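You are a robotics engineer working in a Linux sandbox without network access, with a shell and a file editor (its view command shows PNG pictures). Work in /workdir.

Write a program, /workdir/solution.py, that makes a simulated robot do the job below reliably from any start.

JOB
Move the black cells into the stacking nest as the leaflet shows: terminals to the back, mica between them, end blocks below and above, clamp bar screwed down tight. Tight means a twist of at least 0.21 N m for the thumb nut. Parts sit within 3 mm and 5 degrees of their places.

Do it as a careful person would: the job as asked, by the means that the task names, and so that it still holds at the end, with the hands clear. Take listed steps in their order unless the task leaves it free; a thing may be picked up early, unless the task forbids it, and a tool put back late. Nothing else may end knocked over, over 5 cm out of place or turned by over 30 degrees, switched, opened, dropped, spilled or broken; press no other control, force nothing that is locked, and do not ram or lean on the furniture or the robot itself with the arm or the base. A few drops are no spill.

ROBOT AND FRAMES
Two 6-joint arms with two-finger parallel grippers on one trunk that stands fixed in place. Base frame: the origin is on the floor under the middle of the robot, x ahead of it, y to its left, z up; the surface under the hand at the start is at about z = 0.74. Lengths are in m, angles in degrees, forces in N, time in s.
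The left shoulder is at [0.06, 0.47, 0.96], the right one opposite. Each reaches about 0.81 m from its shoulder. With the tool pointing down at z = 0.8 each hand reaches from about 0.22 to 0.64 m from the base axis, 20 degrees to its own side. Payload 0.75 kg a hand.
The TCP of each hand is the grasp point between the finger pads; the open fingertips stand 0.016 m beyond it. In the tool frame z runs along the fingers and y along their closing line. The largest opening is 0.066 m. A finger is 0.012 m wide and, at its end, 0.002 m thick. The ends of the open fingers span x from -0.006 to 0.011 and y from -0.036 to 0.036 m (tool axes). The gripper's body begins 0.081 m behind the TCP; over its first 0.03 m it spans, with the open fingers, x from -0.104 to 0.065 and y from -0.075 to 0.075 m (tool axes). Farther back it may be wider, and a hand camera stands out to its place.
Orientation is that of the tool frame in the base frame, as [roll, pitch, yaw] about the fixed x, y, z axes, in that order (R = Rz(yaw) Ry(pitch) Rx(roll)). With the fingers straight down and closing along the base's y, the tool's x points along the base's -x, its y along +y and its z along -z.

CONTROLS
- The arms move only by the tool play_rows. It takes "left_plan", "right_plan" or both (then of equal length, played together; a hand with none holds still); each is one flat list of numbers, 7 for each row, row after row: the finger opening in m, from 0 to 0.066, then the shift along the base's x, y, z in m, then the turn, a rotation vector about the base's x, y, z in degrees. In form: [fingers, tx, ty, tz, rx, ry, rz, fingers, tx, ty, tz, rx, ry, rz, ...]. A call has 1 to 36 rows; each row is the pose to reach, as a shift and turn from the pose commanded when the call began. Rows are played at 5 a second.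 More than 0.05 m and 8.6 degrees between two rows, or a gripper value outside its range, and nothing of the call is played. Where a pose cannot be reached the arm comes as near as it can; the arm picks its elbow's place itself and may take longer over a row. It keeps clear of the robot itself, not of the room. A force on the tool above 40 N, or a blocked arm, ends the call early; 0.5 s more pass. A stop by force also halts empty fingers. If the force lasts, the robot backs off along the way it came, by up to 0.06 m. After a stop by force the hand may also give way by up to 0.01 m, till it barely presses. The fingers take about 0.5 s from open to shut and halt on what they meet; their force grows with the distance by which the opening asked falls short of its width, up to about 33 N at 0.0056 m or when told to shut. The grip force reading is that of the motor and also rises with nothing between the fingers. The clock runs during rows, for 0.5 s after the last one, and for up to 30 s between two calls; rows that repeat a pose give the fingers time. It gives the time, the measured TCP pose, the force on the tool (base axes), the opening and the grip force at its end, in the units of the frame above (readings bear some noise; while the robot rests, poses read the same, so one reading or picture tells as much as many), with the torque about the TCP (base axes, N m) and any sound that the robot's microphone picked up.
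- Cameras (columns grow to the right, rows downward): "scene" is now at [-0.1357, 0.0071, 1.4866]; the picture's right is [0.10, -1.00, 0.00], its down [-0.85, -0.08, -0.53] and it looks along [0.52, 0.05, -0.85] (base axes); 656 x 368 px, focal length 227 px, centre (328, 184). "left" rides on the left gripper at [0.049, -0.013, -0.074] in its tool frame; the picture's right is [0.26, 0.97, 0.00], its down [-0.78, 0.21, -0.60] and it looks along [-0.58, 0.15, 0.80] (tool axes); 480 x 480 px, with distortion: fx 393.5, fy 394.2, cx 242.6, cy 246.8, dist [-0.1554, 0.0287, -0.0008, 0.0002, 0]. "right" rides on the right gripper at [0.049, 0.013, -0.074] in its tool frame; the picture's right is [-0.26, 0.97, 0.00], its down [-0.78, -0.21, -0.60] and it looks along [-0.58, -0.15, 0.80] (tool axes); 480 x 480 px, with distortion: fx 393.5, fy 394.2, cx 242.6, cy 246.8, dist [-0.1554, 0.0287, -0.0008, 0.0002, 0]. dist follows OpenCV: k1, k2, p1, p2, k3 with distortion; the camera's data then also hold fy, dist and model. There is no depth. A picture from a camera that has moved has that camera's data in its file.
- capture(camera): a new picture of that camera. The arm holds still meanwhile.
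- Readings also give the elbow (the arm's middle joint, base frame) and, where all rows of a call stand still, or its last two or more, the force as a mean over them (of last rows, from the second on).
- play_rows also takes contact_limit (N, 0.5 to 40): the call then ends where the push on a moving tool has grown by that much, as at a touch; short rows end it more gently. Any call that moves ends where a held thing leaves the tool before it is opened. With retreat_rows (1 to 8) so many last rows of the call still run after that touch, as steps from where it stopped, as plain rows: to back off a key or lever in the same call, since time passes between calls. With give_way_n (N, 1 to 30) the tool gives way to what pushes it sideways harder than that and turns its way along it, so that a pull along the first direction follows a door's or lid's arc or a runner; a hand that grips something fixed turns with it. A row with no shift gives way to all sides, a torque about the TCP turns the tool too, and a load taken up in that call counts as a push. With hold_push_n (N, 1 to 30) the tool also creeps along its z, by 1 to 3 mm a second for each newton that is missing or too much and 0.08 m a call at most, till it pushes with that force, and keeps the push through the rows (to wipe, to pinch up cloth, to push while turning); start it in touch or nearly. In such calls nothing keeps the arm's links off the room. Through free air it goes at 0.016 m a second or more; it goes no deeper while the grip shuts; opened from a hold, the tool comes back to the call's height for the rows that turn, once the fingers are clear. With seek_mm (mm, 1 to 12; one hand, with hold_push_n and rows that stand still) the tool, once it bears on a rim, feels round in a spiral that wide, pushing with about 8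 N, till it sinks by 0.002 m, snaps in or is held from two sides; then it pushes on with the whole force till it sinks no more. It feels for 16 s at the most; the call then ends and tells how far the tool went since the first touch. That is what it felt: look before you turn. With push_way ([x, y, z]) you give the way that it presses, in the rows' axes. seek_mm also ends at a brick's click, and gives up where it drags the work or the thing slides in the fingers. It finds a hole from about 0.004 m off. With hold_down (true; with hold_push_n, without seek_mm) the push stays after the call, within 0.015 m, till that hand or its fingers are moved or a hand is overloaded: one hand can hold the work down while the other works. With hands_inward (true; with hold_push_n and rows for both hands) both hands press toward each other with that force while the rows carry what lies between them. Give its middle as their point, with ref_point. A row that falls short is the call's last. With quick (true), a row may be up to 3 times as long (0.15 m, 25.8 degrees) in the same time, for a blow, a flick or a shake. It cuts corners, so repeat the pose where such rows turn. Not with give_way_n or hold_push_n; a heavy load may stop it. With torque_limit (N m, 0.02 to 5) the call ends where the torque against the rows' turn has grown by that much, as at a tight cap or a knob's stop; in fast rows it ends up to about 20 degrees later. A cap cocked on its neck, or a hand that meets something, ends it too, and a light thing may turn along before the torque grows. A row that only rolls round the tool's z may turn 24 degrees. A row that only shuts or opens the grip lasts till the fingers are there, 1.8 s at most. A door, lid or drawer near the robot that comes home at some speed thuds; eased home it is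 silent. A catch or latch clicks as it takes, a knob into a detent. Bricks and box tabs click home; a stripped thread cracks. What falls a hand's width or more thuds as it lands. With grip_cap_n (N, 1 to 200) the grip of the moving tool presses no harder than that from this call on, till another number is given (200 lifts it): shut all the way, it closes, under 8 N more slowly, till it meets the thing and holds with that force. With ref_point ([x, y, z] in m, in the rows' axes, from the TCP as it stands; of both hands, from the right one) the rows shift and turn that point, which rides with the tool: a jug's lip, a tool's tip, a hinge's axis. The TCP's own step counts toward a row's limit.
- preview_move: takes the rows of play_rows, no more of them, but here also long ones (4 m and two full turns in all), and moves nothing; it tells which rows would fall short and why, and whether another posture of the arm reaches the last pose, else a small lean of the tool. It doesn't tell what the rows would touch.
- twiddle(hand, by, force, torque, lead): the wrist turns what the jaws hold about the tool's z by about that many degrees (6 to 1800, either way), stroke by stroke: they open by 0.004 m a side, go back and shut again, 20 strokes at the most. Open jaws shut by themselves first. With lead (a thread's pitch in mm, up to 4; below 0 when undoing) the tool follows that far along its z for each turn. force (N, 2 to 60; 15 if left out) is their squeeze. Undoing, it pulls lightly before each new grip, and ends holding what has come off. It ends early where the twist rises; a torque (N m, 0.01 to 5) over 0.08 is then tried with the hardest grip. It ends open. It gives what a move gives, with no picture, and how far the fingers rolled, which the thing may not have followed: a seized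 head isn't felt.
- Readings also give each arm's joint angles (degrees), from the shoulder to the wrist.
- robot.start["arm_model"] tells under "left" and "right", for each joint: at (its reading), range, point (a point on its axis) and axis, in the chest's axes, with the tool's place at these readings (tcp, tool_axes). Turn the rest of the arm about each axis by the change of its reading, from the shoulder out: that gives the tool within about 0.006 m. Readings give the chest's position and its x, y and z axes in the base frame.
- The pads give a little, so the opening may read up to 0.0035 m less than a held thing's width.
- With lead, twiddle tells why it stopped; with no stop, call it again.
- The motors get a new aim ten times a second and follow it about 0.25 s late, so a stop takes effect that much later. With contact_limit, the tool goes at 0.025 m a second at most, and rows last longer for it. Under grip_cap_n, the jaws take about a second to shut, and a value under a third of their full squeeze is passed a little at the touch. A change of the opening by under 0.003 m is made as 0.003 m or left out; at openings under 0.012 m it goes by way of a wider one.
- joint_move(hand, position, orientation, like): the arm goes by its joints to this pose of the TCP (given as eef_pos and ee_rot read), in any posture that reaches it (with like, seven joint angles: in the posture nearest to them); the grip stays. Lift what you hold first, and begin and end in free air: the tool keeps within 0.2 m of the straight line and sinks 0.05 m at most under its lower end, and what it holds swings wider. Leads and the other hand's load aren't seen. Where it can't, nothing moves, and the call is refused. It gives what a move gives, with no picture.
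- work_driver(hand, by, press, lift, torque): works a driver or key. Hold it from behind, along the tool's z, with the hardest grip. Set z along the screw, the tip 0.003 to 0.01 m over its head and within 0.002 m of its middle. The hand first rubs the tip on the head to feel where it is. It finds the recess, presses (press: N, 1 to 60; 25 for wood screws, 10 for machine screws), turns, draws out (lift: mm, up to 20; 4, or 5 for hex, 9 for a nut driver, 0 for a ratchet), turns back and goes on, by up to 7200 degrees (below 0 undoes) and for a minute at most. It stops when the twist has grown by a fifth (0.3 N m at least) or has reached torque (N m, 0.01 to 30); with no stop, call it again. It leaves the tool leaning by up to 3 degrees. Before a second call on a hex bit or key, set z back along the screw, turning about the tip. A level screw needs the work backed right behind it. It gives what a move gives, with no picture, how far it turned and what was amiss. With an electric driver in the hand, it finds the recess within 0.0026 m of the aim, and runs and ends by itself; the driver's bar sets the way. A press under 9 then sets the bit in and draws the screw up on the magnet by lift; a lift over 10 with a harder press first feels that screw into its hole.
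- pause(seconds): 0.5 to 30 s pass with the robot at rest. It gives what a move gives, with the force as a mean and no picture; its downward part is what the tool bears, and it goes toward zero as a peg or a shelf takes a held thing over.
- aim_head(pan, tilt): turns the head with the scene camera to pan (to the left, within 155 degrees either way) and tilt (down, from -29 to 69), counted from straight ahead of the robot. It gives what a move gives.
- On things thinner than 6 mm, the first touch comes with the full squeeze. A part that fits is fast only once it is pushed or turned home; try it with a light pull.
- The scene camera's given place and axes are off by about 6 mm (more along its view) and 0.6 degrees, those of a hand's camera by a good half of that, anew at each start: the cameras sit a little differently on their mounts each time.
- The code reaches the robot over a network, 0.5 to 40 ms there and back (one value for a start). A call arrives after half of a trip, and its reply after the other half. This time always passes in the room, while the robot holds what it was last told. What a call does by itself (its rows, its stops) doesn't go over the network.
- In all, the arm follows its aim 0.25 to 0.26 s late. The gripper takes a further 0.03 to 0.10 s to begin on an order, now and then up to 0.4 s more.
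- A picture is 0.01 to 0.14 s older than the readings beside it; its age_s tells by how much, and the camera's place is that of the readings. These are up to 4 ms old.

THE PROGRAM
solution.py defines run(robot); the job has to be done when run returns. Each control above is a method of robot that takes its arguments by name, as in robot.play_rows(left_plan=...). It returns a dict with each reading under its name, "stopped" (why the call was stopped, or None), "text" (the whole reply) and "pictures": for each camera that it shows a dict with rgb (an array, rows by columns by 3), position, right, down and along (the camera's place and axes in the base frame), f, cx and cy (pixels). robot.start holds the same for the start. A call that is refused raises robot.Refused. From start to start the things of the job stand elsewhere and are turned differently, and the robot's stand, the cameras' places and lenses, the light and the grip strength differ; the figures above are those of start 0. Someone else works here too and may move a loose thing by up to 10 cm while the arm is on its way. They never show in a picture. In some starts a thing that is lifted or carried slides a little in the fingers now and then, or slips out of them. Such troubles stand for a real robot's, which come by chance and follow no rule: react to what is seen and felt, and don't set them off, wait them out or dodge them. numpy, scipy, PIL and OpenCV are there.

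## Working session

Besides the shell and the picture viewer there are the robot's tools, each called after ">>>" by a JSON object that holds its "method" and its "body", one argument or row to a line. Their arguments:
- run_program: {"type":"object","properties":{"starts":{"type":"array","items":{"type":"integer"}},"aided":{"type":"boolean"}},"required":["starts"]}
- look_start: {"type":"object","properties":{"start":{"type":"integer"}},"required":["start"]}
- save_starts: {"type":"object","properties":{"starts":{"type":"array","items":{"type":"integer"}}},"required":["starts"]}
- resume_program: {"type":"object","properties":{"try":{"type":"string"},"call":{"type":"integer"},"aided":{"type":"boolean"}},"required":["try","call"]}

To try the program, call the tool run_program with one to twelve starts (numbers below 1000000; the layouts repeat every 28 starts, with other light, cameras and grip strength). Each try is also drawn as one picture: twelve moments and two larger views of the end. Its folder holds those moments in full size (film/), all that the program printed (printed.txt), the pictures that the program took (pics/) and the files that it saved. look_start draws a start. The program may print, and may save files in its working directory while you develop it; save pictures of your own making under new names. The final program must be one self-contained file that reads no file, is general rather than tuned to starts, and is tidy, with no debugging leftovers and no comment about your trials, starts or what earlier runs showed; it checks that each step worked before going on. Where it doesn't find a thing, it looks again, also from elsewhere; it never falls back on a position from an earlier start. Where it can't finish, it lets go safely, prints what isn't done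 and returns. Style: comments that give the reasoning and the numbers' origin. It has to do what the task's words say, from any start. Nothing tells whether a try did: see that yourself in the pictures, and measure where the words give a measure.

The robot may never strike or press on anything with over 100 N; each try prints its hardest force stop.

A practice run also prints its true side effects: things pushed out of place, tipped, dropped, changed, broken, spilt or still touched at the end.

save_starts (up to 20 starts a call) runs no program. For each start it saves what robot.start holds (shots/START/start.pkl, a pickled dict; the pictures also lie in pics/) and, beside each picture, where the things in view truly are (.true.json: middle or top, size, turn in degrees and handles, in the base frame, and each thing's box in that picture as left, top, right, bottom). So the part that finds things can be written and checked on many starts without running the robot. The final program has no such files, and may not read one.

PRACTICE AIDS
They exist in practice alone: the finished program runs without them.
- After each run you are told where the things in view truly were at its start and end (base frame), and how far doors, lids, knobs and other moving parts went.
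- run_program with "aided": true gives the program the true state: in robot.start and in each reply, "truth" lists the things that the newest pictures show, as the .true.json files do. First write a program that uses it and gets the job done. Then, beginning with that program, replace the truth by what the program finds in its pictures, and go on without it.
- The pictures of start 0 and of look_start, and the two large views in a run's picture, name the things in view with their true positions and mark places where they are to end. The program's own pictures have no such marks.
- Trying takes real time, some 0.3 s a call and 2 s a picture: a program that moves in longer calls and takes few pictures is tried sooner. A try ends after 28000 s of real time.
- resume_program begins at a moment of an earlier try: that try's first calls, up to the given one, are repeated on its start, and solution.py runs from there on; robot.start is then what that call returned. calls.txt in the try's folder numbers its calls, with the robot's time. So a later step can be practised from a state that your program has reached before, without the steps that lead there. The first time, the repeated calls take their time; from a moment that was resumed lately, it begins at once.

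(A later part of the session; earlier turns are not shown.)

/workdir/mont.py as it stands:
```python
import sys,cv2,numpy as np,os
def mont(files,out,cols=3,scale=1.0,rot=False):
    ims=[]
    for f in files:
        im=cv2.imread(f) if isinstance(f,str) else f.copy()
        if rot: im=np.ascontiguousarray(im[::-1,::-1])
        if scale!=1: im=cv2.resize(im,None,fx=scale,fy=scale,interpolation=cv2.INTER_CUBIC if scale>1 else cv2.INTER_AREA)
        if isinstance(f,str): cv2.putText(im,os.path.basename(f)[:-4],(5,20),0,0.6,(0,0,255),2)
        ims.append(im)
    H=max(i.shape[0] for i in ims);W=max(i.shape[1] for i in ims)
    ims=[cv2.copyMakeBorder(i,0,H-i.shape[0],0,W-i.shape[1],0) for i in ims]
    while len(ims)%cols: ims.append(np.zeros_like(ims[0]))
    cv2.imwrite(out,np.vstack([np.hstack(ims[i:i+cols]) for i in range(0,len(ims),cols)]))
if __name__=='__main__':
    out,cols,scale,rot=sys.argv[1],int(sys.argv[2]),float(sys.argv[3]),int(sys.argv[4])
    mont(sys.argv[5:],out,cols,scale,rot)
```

View /workdir/tmp/a.png

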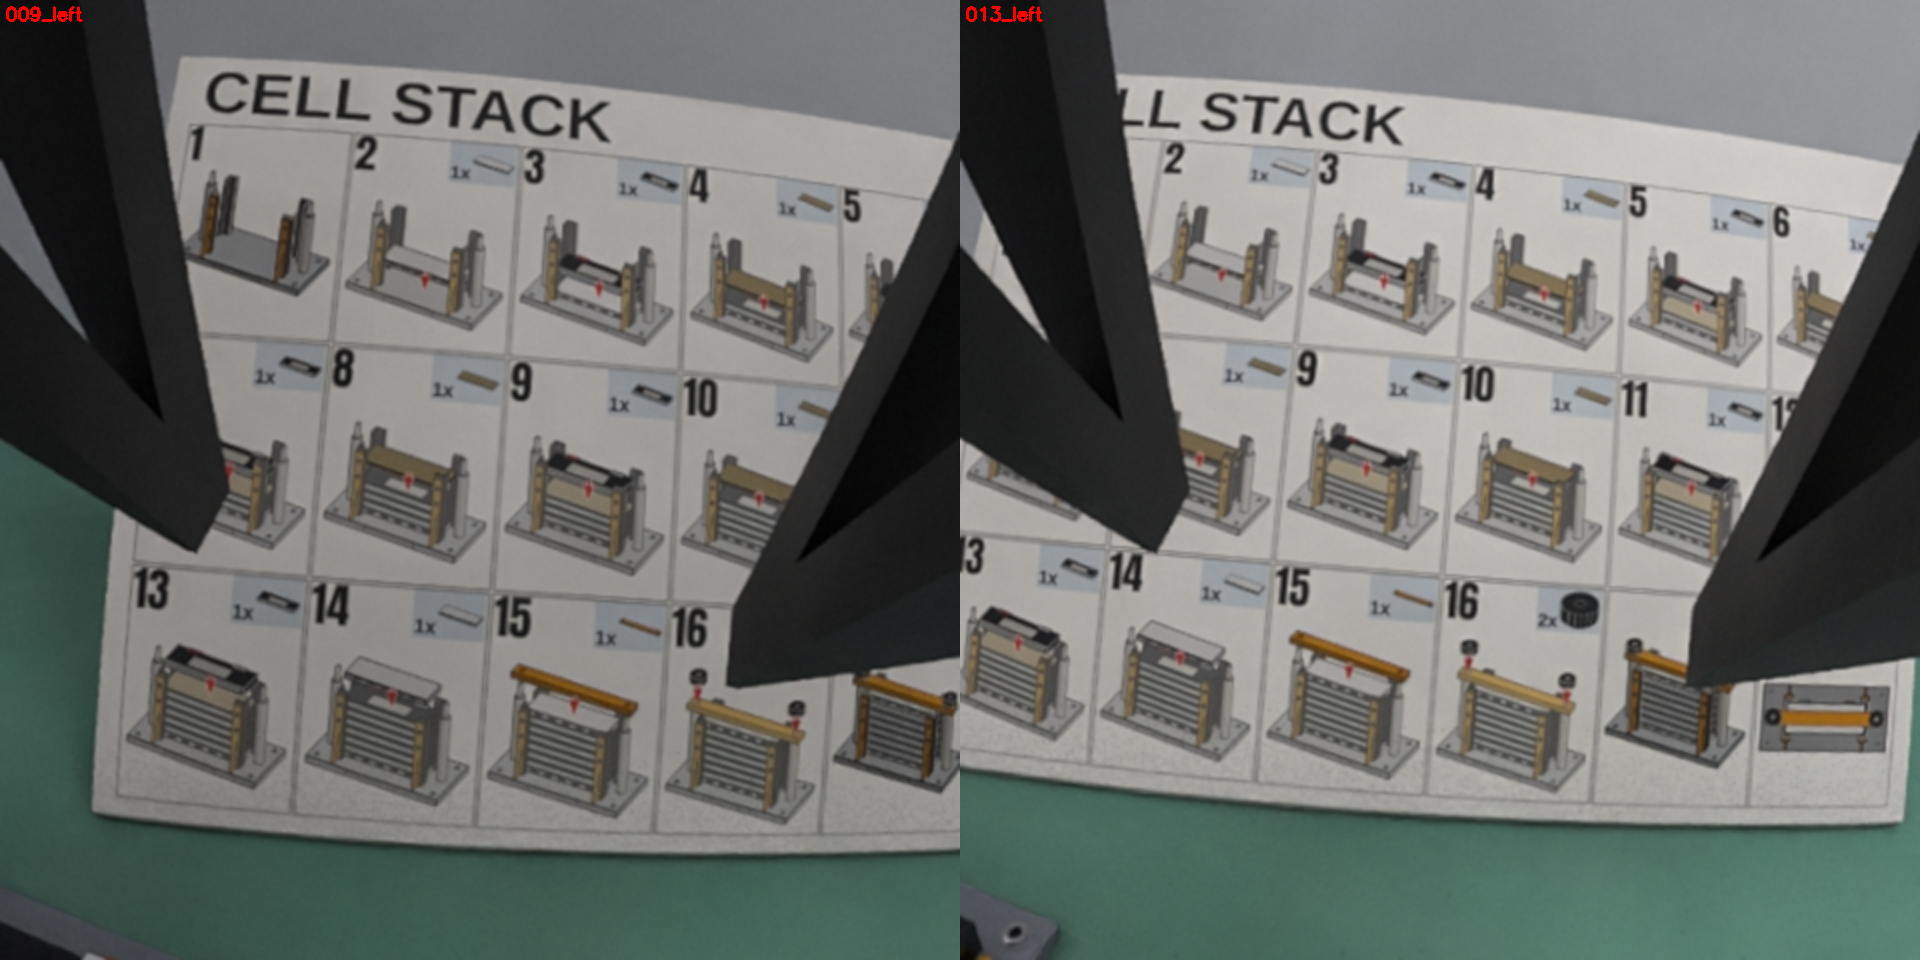

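View /workdir/tmp/b.png

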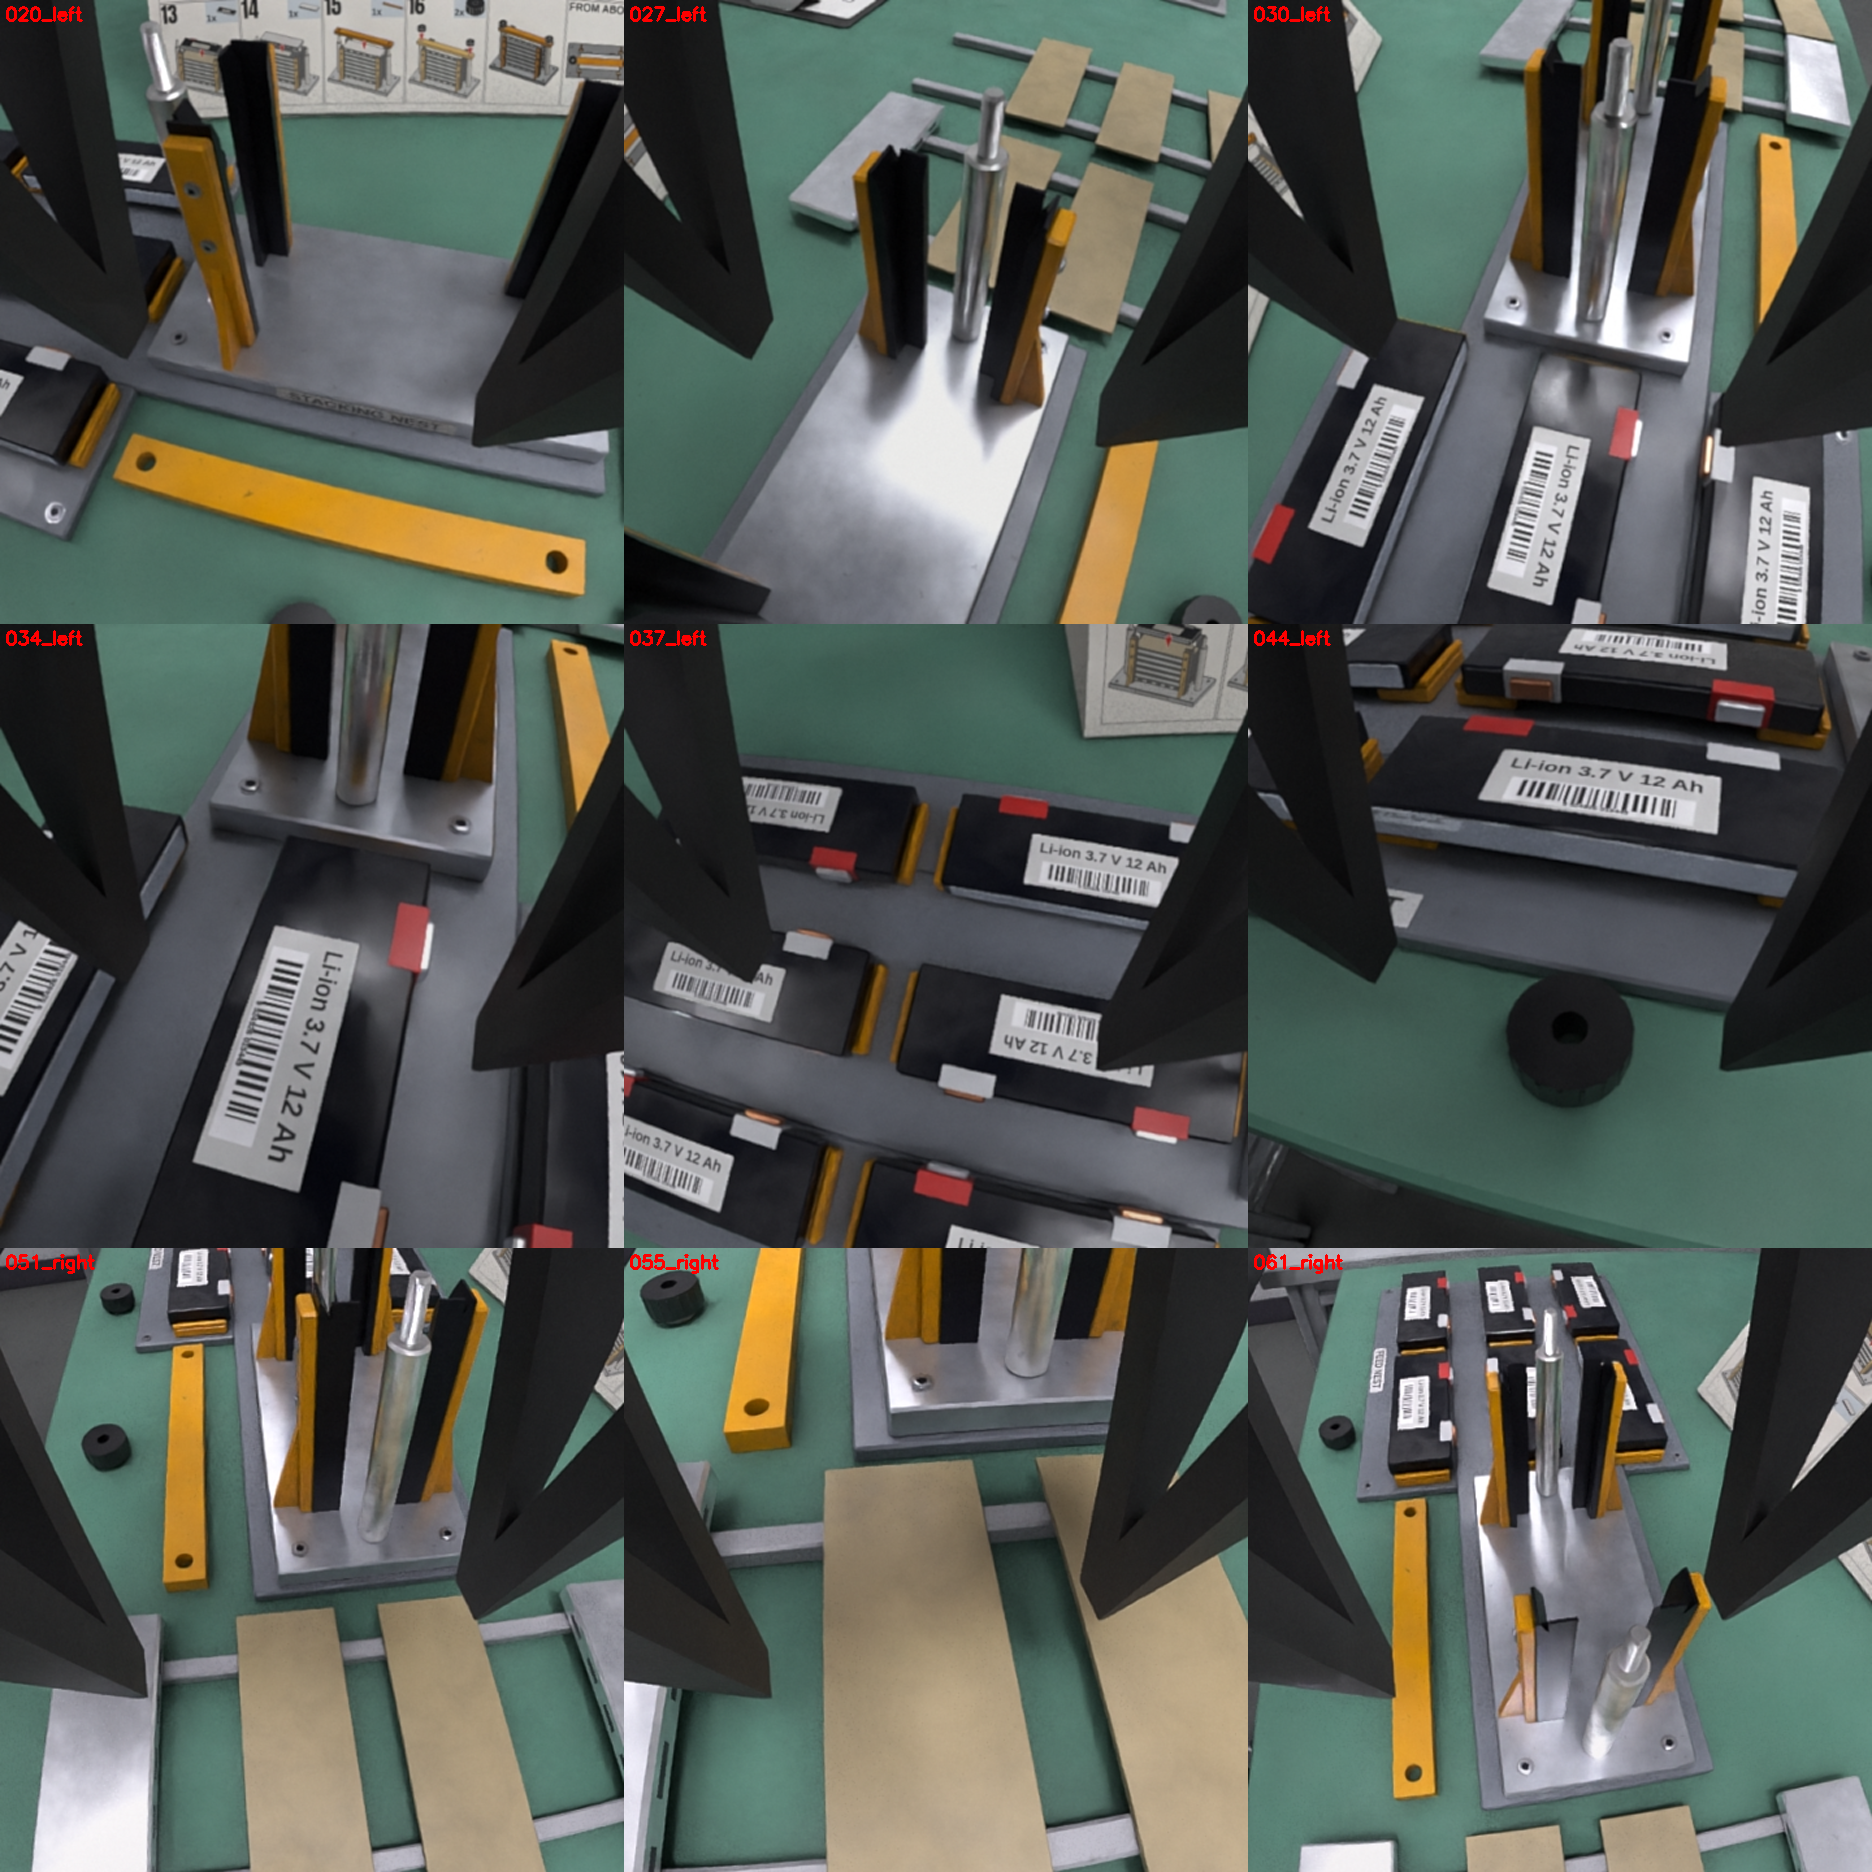

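```bash
cd /workdir; cat > geo.py <<'EOF'
import numpy as np, cv2, json
from scipy.spatial.transform import Rotation as Rot
class Cam:
    def __init__(s,d,img=None):
        s.p=np.array(d['position'],float)
        M=np.array([d['right'],d['down'],d['along']],float).T
        u,_,vt=np.linalg.svd(M); s.R=u@vt
        s.f=np.array([d['f'],d.get('fy',d['f'])]); s.c=np.array([d['cx'],d['cy']])
        s.k=np.array(d.get('dist',[0]*5),float); s.img=img
    def moved(s,v):
        import copy
        c=copy.copy(s); c.p=s.p+v[:3]; c.R=Rot.from_rotvec(v[3:6]).as_matrix()@s.R; return c
    def proj(s,P):
        X=(np.asarray(P,float)-s.p)@s.R
        z=np.maximum(X[...,2],1e-4)
        x,y=X[...,0]/z,X[...,1]/z
        r2=np.minimum(x*x+y*y,2.0); k=s.k
        g=1+k[0]*r2+k[1]*r2*r2+k[4]*r2**3
        return np.stack([x*g+2*k[2]*x*y+k[3]*(r2+2*x*x),y*g+k[2]*(r2+2*y*y)+2*k[3]*x*y],-1)*s.f+s.c
    def ray(s,uv):
        K=np.array([[s.f[0],0,s.c[0]],[0,s.f[1],s.c[1]],[0,0,1]])
        n=cv2.undistortPointsIter(np.asarray(uv,float).reshape(-1,1,2),K,s.k,None,None,(3,30,1e-9)).reshape(-1,2)
        return np.c_[n,np.ones(len(n))]@s.R.T
    def onz(s,uv,z):
        d=s.ray(uv); return s.p+d*((z-s.p[2])/d[:,2])[:,None]
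def load(base):
    return Cam(json.load(open(base+'.json')),cv2.imread(base+'.png'))
def boxedges(c,size,yaw):
    R=Rot.from_euler('z',yaw,degrees=True).as_matrix()
    V=np.array([[i,j,k] for i in(-1,1) for j in(-1,1) for k in(-1,1)])*np.array(size)/2@R.T+c
    return [(V[a],V[b]) for a in range(8) for b in range(a+1,8) if bin(a^b).count('1')==1]
def draw(im,cam,segs,col,sc=1):
    for a,b in segs:
        P=np.linspace(a,b,12)
        ok=((P-cam.p)@cam.R)[:,2]>0.01
        if ok.sum()<2: continue
        uv=(cam.proj(P[ok])+0.5)*sc-0.5
        cv2.polylines(im,[np.round(np.clip(uv,-1e4,1e4)*16).astype(np.int32)],False,col,1,cv2.LINE_AA,4)
EOF
python3 -c "
from geo import *
from mont import mont
import pickle
log=pickle.load(open('runs/004_start0/log.pkl','rb'))
print(log[5][1]['truth'])
T=json.load(open('shots/0/pics/000_scene.true.json'))['things']
ims=[]
for n in ['000_left','020_left','030_left','037_left','051_right','061_right']:
    c=load('runs/004_start0/pics/'+n); im=cv2.resize(c.img,None,fx=1.3,fy=1.3)
    for t in T: draw(im,c,boxedges(t['centre'],t['size'],t['yaw']),(255,0,255),1.3)
    ims.append(im)
mont(ims,'tmp/a.png',3,1,True)
"
```

```text
[{'name': 'end block', 'centre': [0.334, -0.156, 0.756], 'size': [0.148, 0.052, 0.012], 'yaw': -92.0, 'tilt': 0, 'foot_top_z': [0.75, 0.762]}, {'name': 'black cell', 'centre': [0.385, 0.257, 0.763], 'size': [0.148, 0.056, 0.014], 'yaw': -90.0, 'tilt': 0, 'foot_top_z': [0.756, 0.77]}, {'name': 'mica strip', 'centre': [0.333, -0.331, 0.751], 'size': [0.148, 0.052, 0.003], 'yaw': -85.0, 'tilt': 0, 'foot_top_z': [0.75, 0.753]}, {'name': 'black cell', 'centre': [0.471, 0.257, 0.763], 'size': [0.148, 0.056, 0.014], 'yaw': 90.0, 'tilt': 0, 'foot_top_z': [0.756, 0.77]}, {'name': 'mica strip', 'centre': [0.425, -0.16, 0.751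], 'size': [0.148, 0.052, 0.003], 'yaw': -91.0, 'tilt': 0, 'foot_top_z': [0.75, 0.753]}, {'name': 'black cell', 'centre': [0.565, 0.257, 0.763], 'size': [0.148, 0.056, 0.014], 'yaw': -90.0, 'tilt': 0, 'foot_top_z': [0.756, 0.77]}, {'name': 'mica strip', 'centre': [0.425, -0.335, 0.751], 'size': [0.148, 0.052, 0.003], 'yaw': -90.0, 'tilt': 0, 'foot_top_z': [0.75, 0.753]}, {'name': 'black cell', 'centre': [0.385, 0.43, 0.763], 'size': [0.148, 0.056, 0.014], 'yaw': -90.0, 'tilt': 0, 'foot_top_z': [0.756, 0.77]}, {'name': 'mica strip', 'centre': [0.5, -0.162, 0.751], 'size': [0.148, 0.052, 0.003], 'yaw': -91.0, 'tilt': 0, 'foot_top_z': [0.75, 0.753]}, {'name': 'black cell', 'centre': [0.475, 0.43, 0.763], 'size': [0.148, 0.056, 0.014], 'yaw': -90.0, 'tilt': 0, 'foot_top_z': [0.756, 0.77]}, {'name': 'mica strip', 'centre': [0.509, -0.343, 0.751], 'size': [0.148, 0.052, 0.003], 'yaw': -88.0, 'tilt': 0, 'foot_top_z': [0.75, 0.753]}, {'name': 'black cell', 'centre': [0.561, 0.43, 0.763], 'size': [0.148, 0.056, 0.014], 'yaw': 90.0, 'tilt': 0, 'foot_top_z': [0.756, 0.77]}, {'name': 'end block', 'centre': [0.604, -0.168, 0.756], 'size': [0.148, 0.052, 0.012], 'yaw': -92.0, 'tilt': 0, 'foot_top_z': [0.75, 0.762]}, {'name': 'clamp bar', 'centre': [0.373, 0.05, 0.746], 'size': [0.22, 0.024, 0.012], 'yaw': -90.0, 'tilt': 0, 'foot_top_z': [0.74, 0.752]}, {'name': 'thumb nut', 'centre': [0.305, 0.25, 0.749], 'size': [0.03, 0.03, 0.018], 'yaw': -75.0, 'tilt': 0, 'foot_top_z': [0.74, 0.758]}, {'name': 'thumb nut', 'centre': [0.318, 0.052, 0.749], 'size': [0.03, 0.03, 0.018], 'yaw': -41.0, 'tilt': 0, 'foot_top_z': [0.74, 0.758]}]
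```

View /workdir/tmp/a.png

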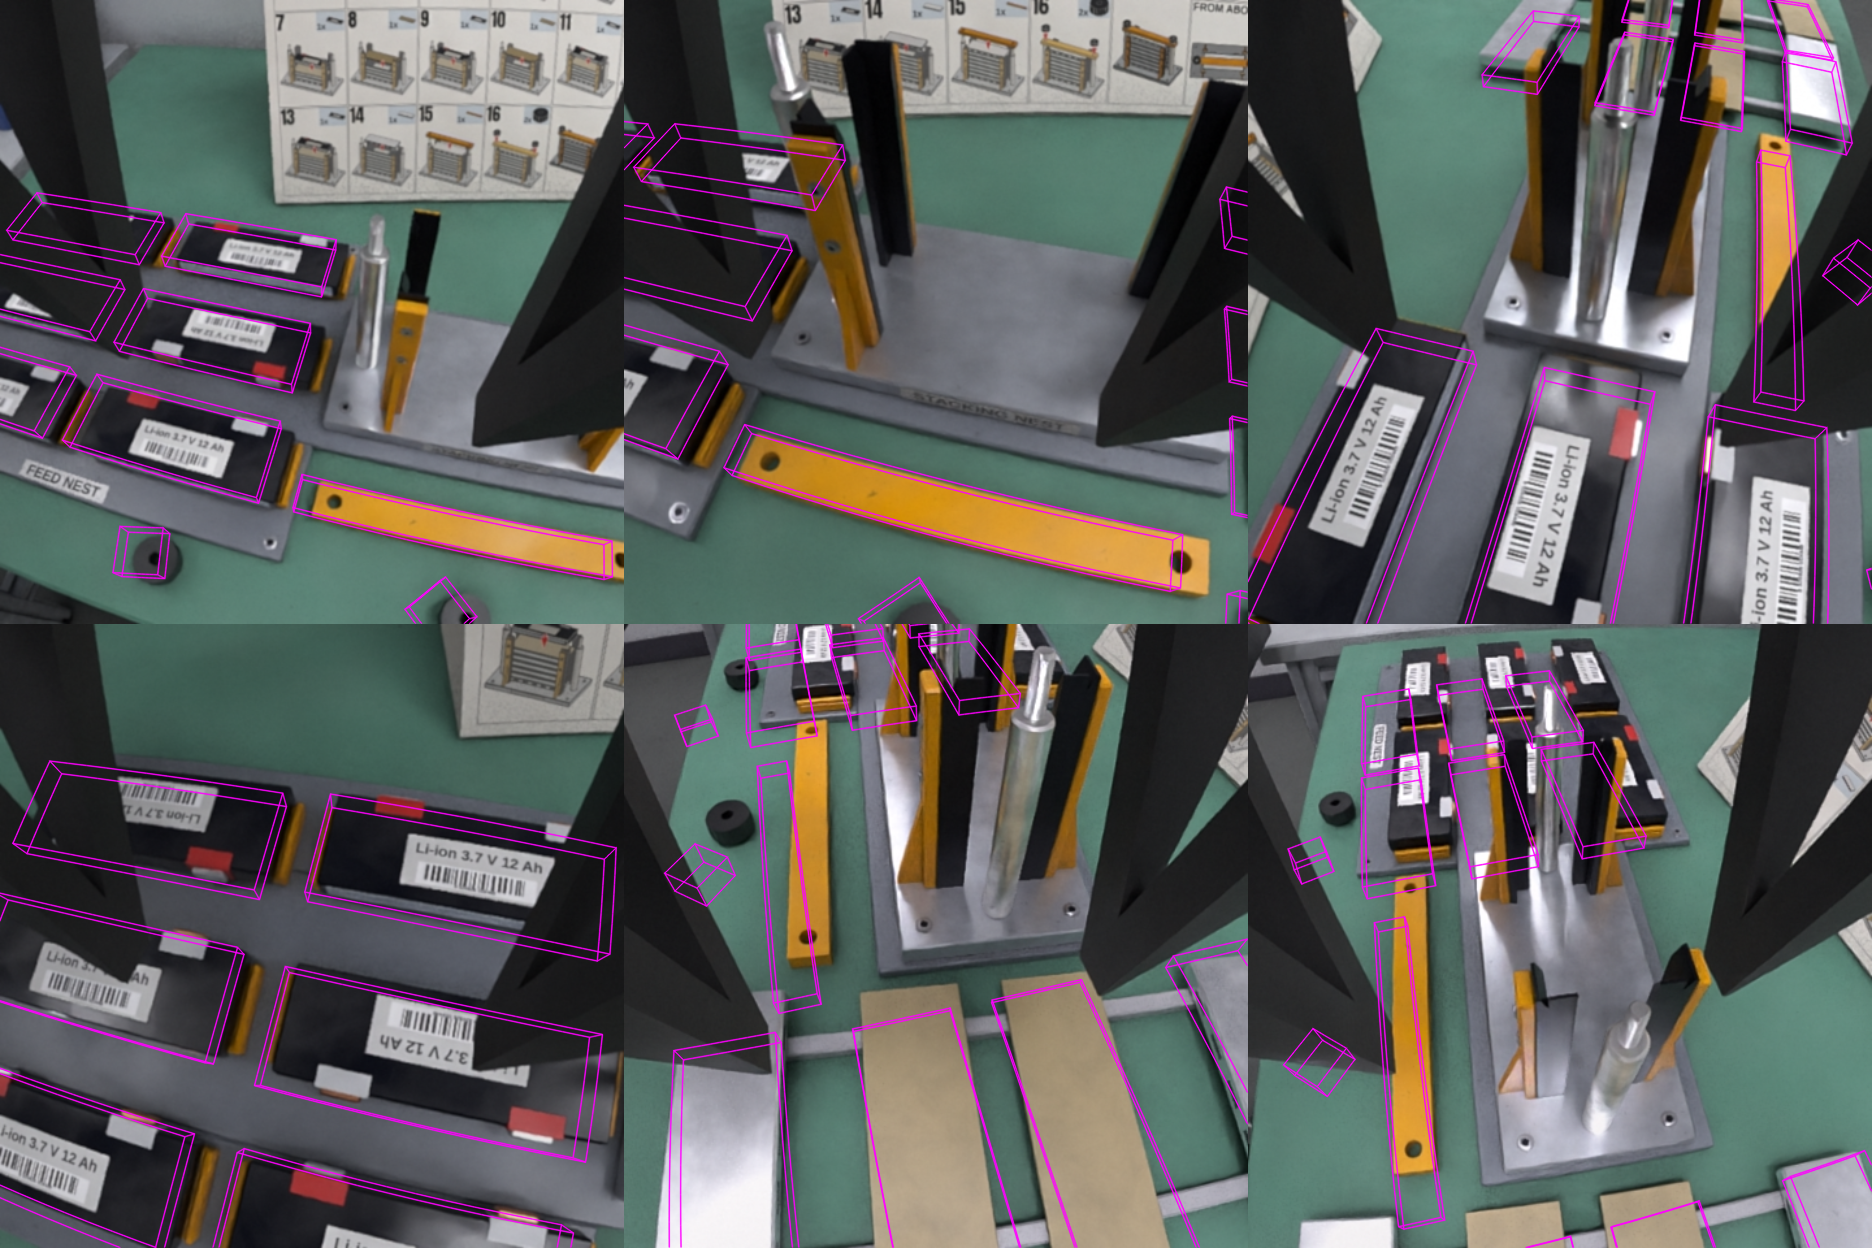

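```bash
cd /workdir; cat > kin.py <<'EOF'
import numpy as np
from scipy.spatial.transform import Rotation as Rot
def Rx(a): a=np.radians(a);c,s=np.cos(a),np.sin(a);return np.array([[1,0,0],[0,c,-s],[0,s,c]])
def Ry(a): a=np.radians(a);c,s=np.cos(a),np.sin(a);return np.array([[c,0,s],[0,1,0],[-s,0,c]])
def Rz(a): a=np.radians(a);c,s=np.cos(a),np.sin(a);return np.array([[c,-s,0],[s,c,0],[0,0,1]])
SH={'left':np.array([0.06,0.47,0.96]),'right':np.array([0.06,-0.47,0.96])}
SG={'left':-1,'right':1}
L1=np.hypot(0.3,0.06);A1=np.degrees(np.arctan2(0.06,0.3));L2=0.3;L3=0.1997
def fk(h,q):
    s=SG[h];R=Rz(s*q[0]);p=SH[h]+R@Ry(q[1]+A1)@[0,0,L1];R=R@Ry(q[1]+q[3]);p=p+R@[0,0,L2]
    R=R@Rz(s*q[4])@Ry(q[5])@Rz(s*q[6]);return p+R[:,2]*L3,R
def ik(h,p,R,maxd=0.6035):
    s=SG[h];w=np.asarray(p)-R[:,2]*L3-SH[h];d=np.linalg.norm(w)
    if d>maxd or d<0.12: return None
    az=np.degrees(np.arctan2(w[1],w[0]));r=np.hypot(w[0],w[1])
    e=np.degrees(np.arccos((d*d-L1*L1-L2*L2)/(2*L1*L2)))
    b=np.degrees(np.arccos((d*d+L1*L1-L2*L2)/(2*L1*d)))
    q2=np.degrees(np.arctan2(r,w[2]))-b-A1;q4=e+A1
    M=(Rz(az)@Ry(q2+q4)).T@R
    q6=np.degrees(np.arccos(np.clip(M[2,2],-1,1)));q5=np.degrees(np.arctan2(M[1,2],M[0,2]));q7=np.degrees(np.arctan2(M[2,1],-M[2,0]))
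    q=np.array([s*az,q2,0,q4,s*q5,q6,s*q7])
    if q2>69.5 or q6>124 or abs(q7)>172 or abs(q5)>172 or q4>170: return None
    return q
def camT(h):
    s=SG[h]
    M=np.array([[-0.26*s,0.97,0],[-0.78,-0.21*s,-0.60],[-0.58,-0.15*s,0.80]]).T
    u,_,vt=np.linalg.svd(M);return np.array([0.049,0.013*s,-0.074]),u@vt
EOF
python3 -c "
from kin import *
import pickle
log=pickle.load(open('runs/004_start0/log.pkl','rb'))
for c,r,s in log:
    if c=='scene': continue
    p,R=fk(c,s[c+'_joint angles']); Rm=Rot.from_euler('xyz',s[c+'_ee_rot'],degrees=True).as_matrix()
    pc=r['pictures'][c]
    print(c,np.round((p-s[c+'_eef_pos'])*1000,1),np.round(Rot.from_matrix(R@Rm.T).as_rotvec(degrees=True),2), np.round(Rm.T@(pc['position']-s[c+'_eef_pos']),4), np.round(Rm.T@pc['right'],3),np.round(Rm.T@pc['along'],3))
for s in range(8):
    d=pickle.load(open(f'shots/{s}/start.pkl','rb'))
    for c in ['left','right']:
        pc=d['pictures'][c];Rm=Rot.from_euler('xyz',d[c+'_ee_rot'],degrees=True).as_matrix()
        print(s,c,pc['f'],pc['fy'],pc['cx'],pc['cy'],pc['dist'],np.round(Rm.T@(pc['position']-d[c+'_eef_pos']),4), np.round(Rm.T@pc['right'],3),np.round(Rm.T@pc['along'],3))
    print(d['pictures']['scene']['f'],d['pictures']['scene']['position'])
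"
```

```text
left [ 0.  -0.2 -0.7] [ 0.02  0.1  -0.  ] [ 0.0482 -0.0127 -0.0739] [ 0.255  0.967 -0.   ] [-0.579  0.153  0.801]
left [ 0.3  0.1 -0.4] [ 0.07  0.04 -0.01] [ 0.0481 -0.0128 -0.0742] [ 0.254  0.967 -0.001] [-0.578  0.153  0.802]
left [-0.  -0.1 -0.2] [ 0.07  0.05 -0.08] [ 0.0481 -0.0128 -0.0742] [0.254 0.967 0.001] [-0.578  0.151  0.802]
left [-0.  -0.6 -0.3] [ 0.02  0.09 -0.11] [ 0.0481 -0.013  -0.074 ] [ 0.254  0.967 -0.001] [-0.578  0.153  0.802]
left [ 0.1 -0.8  0.4] [-0.07  0.03 -0.1 ] [ 0.048  -0.013  -0.0743] [ 0.254  0.967 -0.001] [-0.578  0.153  0.801]
left [ 0.7  0.2 -0.2] [ 0.02 -0.05  0.  ] [ 0.0485 -0.0123 -0.0745] [ 0.255  0.967 -0.002] [-0.577  0.153  0.802]
left [ 0.2  0.4 -0.6] [ 0.11  0.01 -0.07] [ 0.0488 -0.0128 -0.0742] [ 0.255  0.967 -0.002] [-0.575  0.153  0.803]
left [ 0.6 -0.  -0.4] [ 0.08 -0.   -0.04] [ 0.0483 -0.0121 -0.0743] [ 0.254  0.967 -0.001] [-0.576  0.152  0.803]
left [0.5 0.4 0. ] [ 0.09 -0.   -0.01] [ 0.0485 -0.0126 -0.0741] [ 0.255  0.967 -0.002] [-0.575  0.153  0.803]
left [ 0.3 -0.  -0.1] [ 0.02  0.04 -0.06] [ 0.0481 -0.013  -0.0744] [ 0.256  0.967 -0.001] [-0.578  0.154  0.802]
left [ 0.2 -0.7  0.1] [-0.02  0.03 -0.11] [ 0.048  -0.013  -0.0742] [ 0.255  0.967 -0.001] [-0.578  0.153  0.802]
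left [ 0.4 -0.5  0.1] [-0.08 -0.06 -0.16] [ 0.0481 -0.0129 -0.0743] [ 0.255  0.967 -0.   ] [-0.579  0.153  0.801]
right [0.7 0.1 0.3] [ 0.04 -0.11 -0.03] [ 0.0485  0.0134 -0.0737] [-0.257  0.966  0.002] [-0.578 -0.155  0.801]
right [ 0.3 -0.2  0.1] [-0.03 -0.04  0.01] [ 0.0484  0.0135 -0.0737] [-0.257  0.966  0.002] [-0.578 -0.156  0.801]
right [ 0.5  0.2 -0. ] [-0.04  0.    0.04] [ 0.0482  0.013  -0.0738] [-0.256  0.967  0.001] [-0.577 -0.154  0.802]
right [ 0.2  0.1 -0.3] [-0.05 -0.01  0.04] [ 0.0483  0.0134 -0.0733] [-0.257  0.966  0.001] [-0.577 -0.154  0.802]
0 left 393.5 394.2 242.6 246.8 [-0.1554  0.0287 -0.0008  0.0002  0.    ] [ 0.0483 -0.013  -0.0745] [ 0.255  0.967 -0.002] [-0.578  0.154  0.802]
0 right 393.5 394.2 242.6 246.8 [-0.1554  0.0287 -0.0008  0.0002  0.    ] [ 0.0492  0.0131 -0.0735] [-0.258  0.966 -0.002] [-0.578 -0.153  0.802]
227.1 [-0.1357  0.0071  1.4866]
1 left 393.5 394.2 242.6 246.8 [-0.1554  0.0287 -0.0008  0.0002  0.    ] [ 0.0483 -0.0126 -0.0744] [ 0.255  0.967 -0.   ] [-0.577  0.152  0.803]
1 right 393.5 394.2 242.6 246.8 [-0.1554  0.0287 -0.0008  0.0002  0.    ] [ 0.0492  0.0128 -0.0738] [-0.257  0.966  0.   ] [-0.577 -0.154  0.802]
226.1 [-0.1282  0.0171  1.4976]
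2 left 393.5 394.2 242.6 246.8 [-0.1554  0.0287 -0.0008  0.0002  0.    ] [ 0.0483 -0.0125 -0.0744] [ 0.256  0.967 -0.001] [-0.575  0.153  0.804]
2 right 393.5 394.2 242.6 246.8 [-0.1554  0.0287 -0.0008  0.0002  0.    ] [ 0.0487  0.0125 -0.0738] [-0.256  0.967 -0.001] [-0.575 -0.151  0.804]
280.0 [-0.1244  0.009   1.5011]
3 left 393.5 394.2 242.6 246.8 [-0.1554  0.0287 -0.0008  0.0002  0.    ] [ 0.0482 -0.0126 -0.0746] [ 0.255  0.967 -0.001] [-0.577  0.153  0.802]
3 right 393.5 394.2 242.6 246.8 [-0.1554  0.0287 -0.0008  0.0002  0.    ] [ 0.0493  0.0122 -0.0733] [-0.256  0.967 -0.   ] [-0.577 -0.153  0.803]
271.6 [-1.2810e-01 -6.0000e-04  1.4951e+00]
4 left 393.5 394.2 242.6 246.8 [-0.1554  0.0287 -0.0008  0.0002  0.    ] [ 0.0484 -0.0134 -0.0744] [ 0.255  0.967 -0.   ] [-0.576  0.152  0.803]
4 right 393.5 394.2 242.6 246.8 [-0.1554  0.0287 -0.0008  0.0002  0.    ] [ 0.0489  0.0136 -0.0734] [-0.258  0.966 -0.   ] [-0.577 -0.154  0.802]
255.1 [-1.3460e-01  1.4000e-03  1.4874e+00]
5 left 393.5 394.2 242.6 246.8 [-0.1554  0.0287 -0.0008  0.0002  0.    ] [ 0.0481 -0.0136 -0.0744] [ 0.257  0.966 -0.001] [-0.577  0.154  0.802]
5 right 393.5 394.2 242.6 246.8 [-0.1554  0.0287 -0.0008  0.0002  0.    ] [ 0.049   0.0137 -0.0732] [-0.257  0.966 -0.001] [-0.577 -0.152  0.803]
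220.2 [-0.1419  0.011   1.4812]
6 left 393.5 394.2 242.6 246.8 [-0.1554  0.0287 -0.0008  0.0002  0.    ] [ 0.0485 -0.0124 -0.0746] [ 0.257  0.966 -0.001] [-0.577  0.154  0.802]
6 right 393.5 394.2 242.6 246.8 [-0.1554  0.0287 -0.0008  0.0002  0.    ] [ 0.049   0.0121 -0.0731] [-0.254  0.967 -0.001] [-0.578 -0.151  0.802]
270.5 [-0.1327  0.0225  1.4936]
7 left 393.5 394.2 242.6 246.8 [-0.1554  0.0287 -0.0008  0.0002  0.    ] [ 0.049  -0.0133 -0.0746] [ 0.256  0.967 -0.001] [-0.577  0.153  0.802]
7 right 393.5 394.2 242.6 246.8 [-0.1554  0.0287 -0.0008  0.0002  0.    ] [ 0.0484  0.0136 -0.0733] [-0.257  0.967  0.   ] [-0.577 -0.153  0.802]
223.7 [-0.1316  0.0128  1.4921]
```

```bash
cd /workdir; cat > ex_base.py <<'EOF'
import pickle
class Arm:
    def __init__(s,robot):
        s.rb=robot; s.r=robot.start; s.log=[]
        s.cmd={h:s.pose(h) for h in SH}; s.g={h:0.066 for h in SH}
    def pose(s,h): return np.array(s.r[h+'_eef_pos']),Rot.from_euler('xyz',s.r[h+'_ee_rot'],degrees=True).as_matrix()
    def rows(s,h,p,R,g=None,v=0.03,w=7,hold=0,**kw):
        if g is not None: s.g[h]=g
        p0,R0=s.cmd[h];dp=np.array(p)-p0;dr=Rot.from_matrix(R@R0.T).as_rotvec(degrees=True)
        n=int(max(1,np.ceil(np.linalg.norm(dp)/v),np.ceil(np.linalg.norm(dr)/w)))
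        rows=[]
        for i in list(range(1,n+1))+[n]*hold: rows+=[s.g[h],*(dp*i/n),*(dr*i/n)]
        s.r=s.rb.play_rows(**{h+'_plan':[float(x) for x in rows]},**kw)
        s.cmd[h]=(np.array(p,float),R)
        if s.r['stopped']: print('STOP',s.r['stopped'])
        return s.r
    def jm(s,h,p,R):
        q=ik(h,p,R)
        if q is None: print('no ik',p); return False
        try:
            s.r=s.rb.joint_move(hand=h,position=[float(x) for x in p],orientation=[float(x) for x in Rot.from_matrix(R).as_euler('xyz',degrees=True)],like=[float(x) for x in q])
        except s.rb.Refused as e:
            print('refused',e); return False
        s.cmd[h]=(np.array(p,float),R)
        pm,Rm=s.pose(h)
        print('jm',h,s.r['t'],np.round(p,3),np.round((pm-p)*1000,1),np.round(Rot.from_matrix(Rm@R.T).as_rotvec(degrees=True),1),s.r['stopped'])
        return True
    def cap(s,c,tag=''):
        r=s.rb.capture(camera=c); s.log.append(dict(c=c,pic=r['pictures'][c],r={k:v for k,v in s.r.items() if k not in('pictures','text')},tag=tag,truth=r.get('truth'),cmd=dict(s.cmd))); return r
    def save(s): pickle.dump(s.log,open('log.pkl','wb'))
def down(yaw): return Rz(yaw)@Ry(180)
def lookposes(h,cam,target):
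    cp,cR=camT(h);a=np.array(target,float)-cam;a/=np.linalg.norm(a);out=[]
    u=np.cross(a,[0.3,0.1,1]);u/=np.linalg.norm(u);v=np.cross(a,u)
    for t in range(0,360,10):
        R=np.array([u,v,a]).T@Rz(t)@cR.T;p=cam-R@cp;q=ik(h,p,R,0.595)
        if q is None: continue
        pts=np.array([[x,y,z] for x,y,z in [(0,.04,.016),(0,-.04,.016),(-.104,.02,-.09),(-.104,-.02,-.09),(0,.08,-.08),(0,-.08,-.08),(.065,0,-.06),(0,0,-.2)]])@R.T+p
        out.append((p,R,q,pts))
    return out
EOF
cat > ex2.py <<'EOF'
def run(robot):
    A=Arm(robot)
    N=np.array([0.425,0.10,0])
    print(robot.preview_move(left_plan=[0.066,0.3,0,0,0,0,0])['text'])
    A.jm('right',[0.25,-0.35,1.08],down(0))
    for g in [0.066,0.055,0.052,0.03,0.024,0.0]:
        A.rows('left',*A.cmd['left'],g=g,hold=2); A.cap('left','finger')
        print(g,A.r['left_opening'],A.r['left_grip_force'])
    def look(h,cam,t,tag=''):
        cam=np.array(cam)
        best=None
        for p,R,q,pts in lookposes(h,cam,t):
            near=(abs(pts[:,0]-N[0])<0.09)&(abs(pts[:,1]-N[1])<0.15)
            if (pts[near,2]<0.935).any() or (pts[:,2]<0.81).any() or (pts[:,0]>N[0]+0.15).any(): continue
            c=abs(q[6])*0.3+abs(q[4])+100*(1+R[2,2])
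            if best is None or c<best[0]: best=(c,p,R)
        if best is None: print('none',cam,t); return
        p0,R0=A.cmd[h]
        if p0[2]<1.0:
            for z in [1.02,1.0,0.98,0.96]:
                if z>p0[2] and ik(h,[p0[0],p0[1],z],R0) is not None: A.rows(h,[p0[0],p0[1],z],R0); break
        _,p,R=best
        for z in [1.02,1.0,0.98,0.96,p[2]]:
            z=max(z,p[2])
            if ik(h,[p[0],p[1],z],R) is not None: break
        if A.jm(h,[p[0],p[1],z],R):
            if z>p[2]: A.rows(h,p,R)
            A.cap(h,tag)
    A.rows('left',*A.cmd['left'],g=0.066)
    for c,t in [((0,0,1.12),(0,0,.76)),((0,0,1.06),(0,0,.76)),((-.1,0,1.08),(0,0,.8)),((-.2,0,1.0),(0,0,.82)),((-.22,0.02,.92),(0,0.02,.82)),((-.15,.12,1.02),(0,0.03,.82)),((-.15,-.08,1.02),(0,-0.02,.82)),
                ((0,.2,1.02),(0,0.03,.82)),((0.03,.13,1.04),(0,0.07,.87)),((0,.07,1.02),(0,0.07,.87)),((0,.0,1.02),(0,0.07,.87)),((0,.03,1.02),(0,-0.07,.87)),((-0.06,-.03,1.02),(0,-0.07,.87)),((-0.12,.07,.92),(0,0.08,.87)),((0,.22,.92),(0,0.08,.87)),((-0.1,.18,.92),(0,0.08,.87)),((-0.12,0,.92),(0,0.08,.87))]:
        look('left',N+c,N+t,'nest')
    A.jm('left',[0.33,0.2,1.05],down(-90))
    for c,t in [((0,-.25,1.02),(0,0,.82)),((-.12,-.18,1.0),(0,0,.82)),((0,-.22,.92),(0,-0.08,.87))]:
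        look('right',N+c,N+t,'nest')
    A.jm('right',[0.33,-0.2,1.05],down(0))
    for y in [-90,-45,0,60]:
        A.jm('left',[0.33,0.12,1.05],down(y))
        if y==-90: look('right',(0.33,-0.2,1.13),(0.33,0.12,1.12),'grip')
        else: A.cap('right','grip')
        A.cap('scene','grip')
    A.save()
EOF
cat kin.py ex_base.py ex2.py > solution.py
```

```text
(no output)
```

>>> {"method": "run_program", "body": {
  "starts": [13],
  "aided": true
}}

```text
start 13: the program ran to its end; ended at 59 s after 70 calls; force stops 0; side effects: none; picture: runs/005_start13/film.png
truly, at the start (base frame, m): end block middle [0.294, -0.105, 0.756], turned -90.0 degrees; black cell middle [0.335, 0.307, 0.763], turned -90.0 degrees; mica strip middle [0.297, -0.287, 0.751], turned -96.0 degrees; black cell middle [0.421, 0.307, 0.763], turned 90.0 degrees; mica strip middle [0.376, -0.102, 0.751], turned -91.0 degrees; black cell middle [0.515, 0.307, 0.763], turned -90.0 degrees; mica strip middle [0.375, -0.285, 0.751], turned -90.0 degrees; black cell middle [0.335, 0.48, 0.763], turned -90.0 degrees; mica strip middle [0.481, -0.106, 0.751], turned -91.0 degrees; black cell middle [0.425, 0.48, 0.763], turned -90.0 degrees; mica strip middle [0.467, -0.317, 0.75], turned -91.0 degrees; black cell middle [0.511, 0.48, 0.763], turned 90.0 degrees; end block middle [0.595, -0.108, 0.752], turned -85.0 degrees; clamp bar middle [0.323, 0.1, 0.746], turned -90.0 degrees; thumb nut middle [0.261, 0.139, 0.749], turned -12.0 degrees; thumb nut middle [0.27, 0.042, 0.749], turned -98.0 degrees
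truly, at the end (base frame, m): end block middle [0.294, -0.105, 0.756], turned -90.0 degrees; black cell middle [0.335, 0.307, 0.763], turned -90.0 degrees; mica strip middle [0.297, -0.287, 0.751], turned -96.0 degrees; black cell middle [0.421, 0.307, 0.763], turned 90.0 degrees; mica strip middle [0.376, -0.102, 0.751], turned -91.0 degrees; black cell middle [0.515, 0.307, 0.763], turned -90.0 degrees; mica strip middle [0.375, -0.285, 0.751], turned -90.0 degrees; black cell middle [0.335, 0.48, 0.763], turned -90.0 degrees; mica strip middle [0.481, -0.106, 0.751], turned -91.0 degrees; black cell middle [0.425, 0.48, 0.763], turned -90.0 degrees; mica strip middle [0.467, -0.317, 0.75], turned -91.0 degrees; black cell middle [0.511, 0.48, 0.763], turned 90.0 degrees; end block middle [0.595, -0.108, 0.752], turned -85.0 degrees; clamp bar middle [0.323, 0.1, 0.746], turned -90.0 degrees; thumb nut middle [0.261, 0.139, 0.749], turned -12.0 degrees; thumb nut middle [0.27, 0.042, 0.749], turned -98.0 degrees
left hand would fall short: row 1 (row 1: the arm is stretched; short by 0.141 m and 0.0 degrees; no clear posture reaches the last pose from here)
jm right 1.7 [ 0.25 -0.35  1.08] [ 1.1  2.1 -2.5] [-0.2  0.3  0.1] None
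0.066 0.0659 0.0
0.055 0.0551 0.1
0.052 0.0522 0.1
0.03 0.03 0.0
0.024 0.0241 0.1
0.0 0.0 25.2
jm left 12.6 [0.427 0.097 1.03 ] [ 0.2  1.3 -5.2] [ 0.7  0.5 -0.3] None
jm left 14.8 [0.422 0.098 1.   ] [ -1.9   0.7 -10.7] [1.4 1.1 0.1] None
jm left 17.7 [0.352 0.102 1.   ] [  0.7  -1.  -17.9] [1.4 1.2 0.3] None
jm left 20.9 [0.289 0.1   1.02 ] [  1.2  -0.5 -12.6] [ 1.8  1.1 -0. ] None
jm left 24.4 [0.285 0.121 1.02 ] [ -0.3  -1.8 -12.6] [ 1.4  0.8 -0.2] None
jm left 28.8 [0.323 0.191 1.02 ] [  0.8  -1.3 -10.6] [1.4 0.6 0.1] None
jm left 32.9 [0.324 0.041 1.02 ] [-0.6  1.3 -7.6] [ 1.   0.7 -0.2] None
jm left 37.8 [0.425 0.245 1.02 ] [  1.2  -0.6 -13. ] [1.3 1.7 0.1] None
jm left 41.2 [0.442 0.204 1.02 ] [-2.9  0.2 -7.4] [0.2 0.8 0.1] None
none [0.425 0.17  1.02 ] [0.425 0.17  0.87 ]
none [0.425 0.1   1.02 ] [0.425 0.17  0.87 ]
none [0.425 0.13  1.02 ] [0.425 0.03  0.87 ]
none [0.365 0.07  1.02 ] [0.425 0.03  0.87 ]
none [0.305 0.17  0.92 ] [0.425 0.18  0.87 ]
none [0.425 0.32  0.92 ] [0.425 0.18  0.87 ]
none [0.325 0.28  0.92 ] [0.425 0.18  0.87 ]
none [0.305 0.1   0.92 ] [0.425 0.18  0.87 ]
jm left 43.5 [0.33 0.2  1.05] [ 3.2 -0.7 -9.5] [ 1.1  0.8 -0.1] None
jm right 45.6 [ 0.426 -0.082  1.02 ] [-1.5 -3.9 -8.9] [-1.   1.  -0.1] None
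jm right 48.9 [ 0.343 -0.025  1.02 ] [-1.8 -1.3 -9. ] [-1.   0.7  0.2] None
none [ 0.425 -0.12   0.92 ] [0.425 0.02  0.87 ]
jm right 51.6 [ 0.33 -0.2   1.05] [  2.1   1.5 -10.2] [-0.9  0.9  0.3] None
jm left 52.6 [0.33 0.12 1.05] [-0.8  2.3 -7.1] [ 1.   0.7 -0.1] None
jm right 55.0 [ 0.33  -0.111  1.124] [  1.2   2.  -12.7] [-1.3  1.3  0.5] None
jm left 56.4 [0.33 0.12 1.05] [-0.6  1.8 -6.7] [ 0.9  0.6 -0.4] None
jm left 57.7 [0.33 0.12 1.05] [-0.7  1.8 -6.7] [ 0.9  0.7 -0.2] None
jm left 59.2 [0.33 0.12 1.05] [-0.8  1.6 -6.6] [ 0.9  0.8 -0.2] None
```

```bash
cd /workdir; P=runs/005_start13/pics; ls $P | grep png | tr '\n' ' '; python3 - <<'EOF'
import pickle,cv2
from mont import mont
L=pickle.load(open('runs/005_start13/log.pkl','rb'))
def im(i):
    a=L[i]['pic']['rgb'][:,:,::-1]
    if L[i]['c']!='scene': a=a[::-1,::-1]
    a=a.copy(); cv2.putText(a,str(i),(5,20),0,0.7,(0,0,255),2); return a
print([(i,l['c'],l['tag']) for i,l in enumerate(L)])
mont([im(i) for i in [0,3,5]+list(range(6,17))]+[im(17),im(19)],'tmp/a.png',4,1)
EOF
```

```text
000_left.png 000_right.png 000_scene.png 004_left.png 006_left.png 009_left.png 011_left.png 013_left.png 015_left.png 019_left.png 023_left.png 027_left.png 032_left.png 036_left.png 041_left.png 046_left.png 051_left.png 055_left.png 060_right.png 064_right.png 069_right.png 070_scene.png 072_right.png 073_scene.png 075_right.png 076_scene.png 078_right.png 079_scene.png [(0, 'left', 'finger'), (1, 'left', 'finger'), (2, 'left', 'finger'), (3, 'left', 'finger'), (4, 'left', 'finger'), (5, 'left', 'finger'), (6, 'left', 'nest'), (7, 'left', 'nest'), (8, 'left', 'nest'), (9, 'left', 'nest'), (10, 'left', 'nest'), (11, 'left', 'nest'), (12, 'left', 'nest'), (13, 'left', 'nest'), (14, 'left', 'nest'), (15, 'right', 'nest'), (16, 'right',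 'nest'), (17, 'right', 'grip'), (18, 'scene', 'grip'), (19, 'right', 'grip'), (20, 'scene', 'grip'), (21, 'right', 'grip'), (22, 'scene', 'grip'), (23, 'right', 'grip'), (24, 'scene', 'grip')]
```

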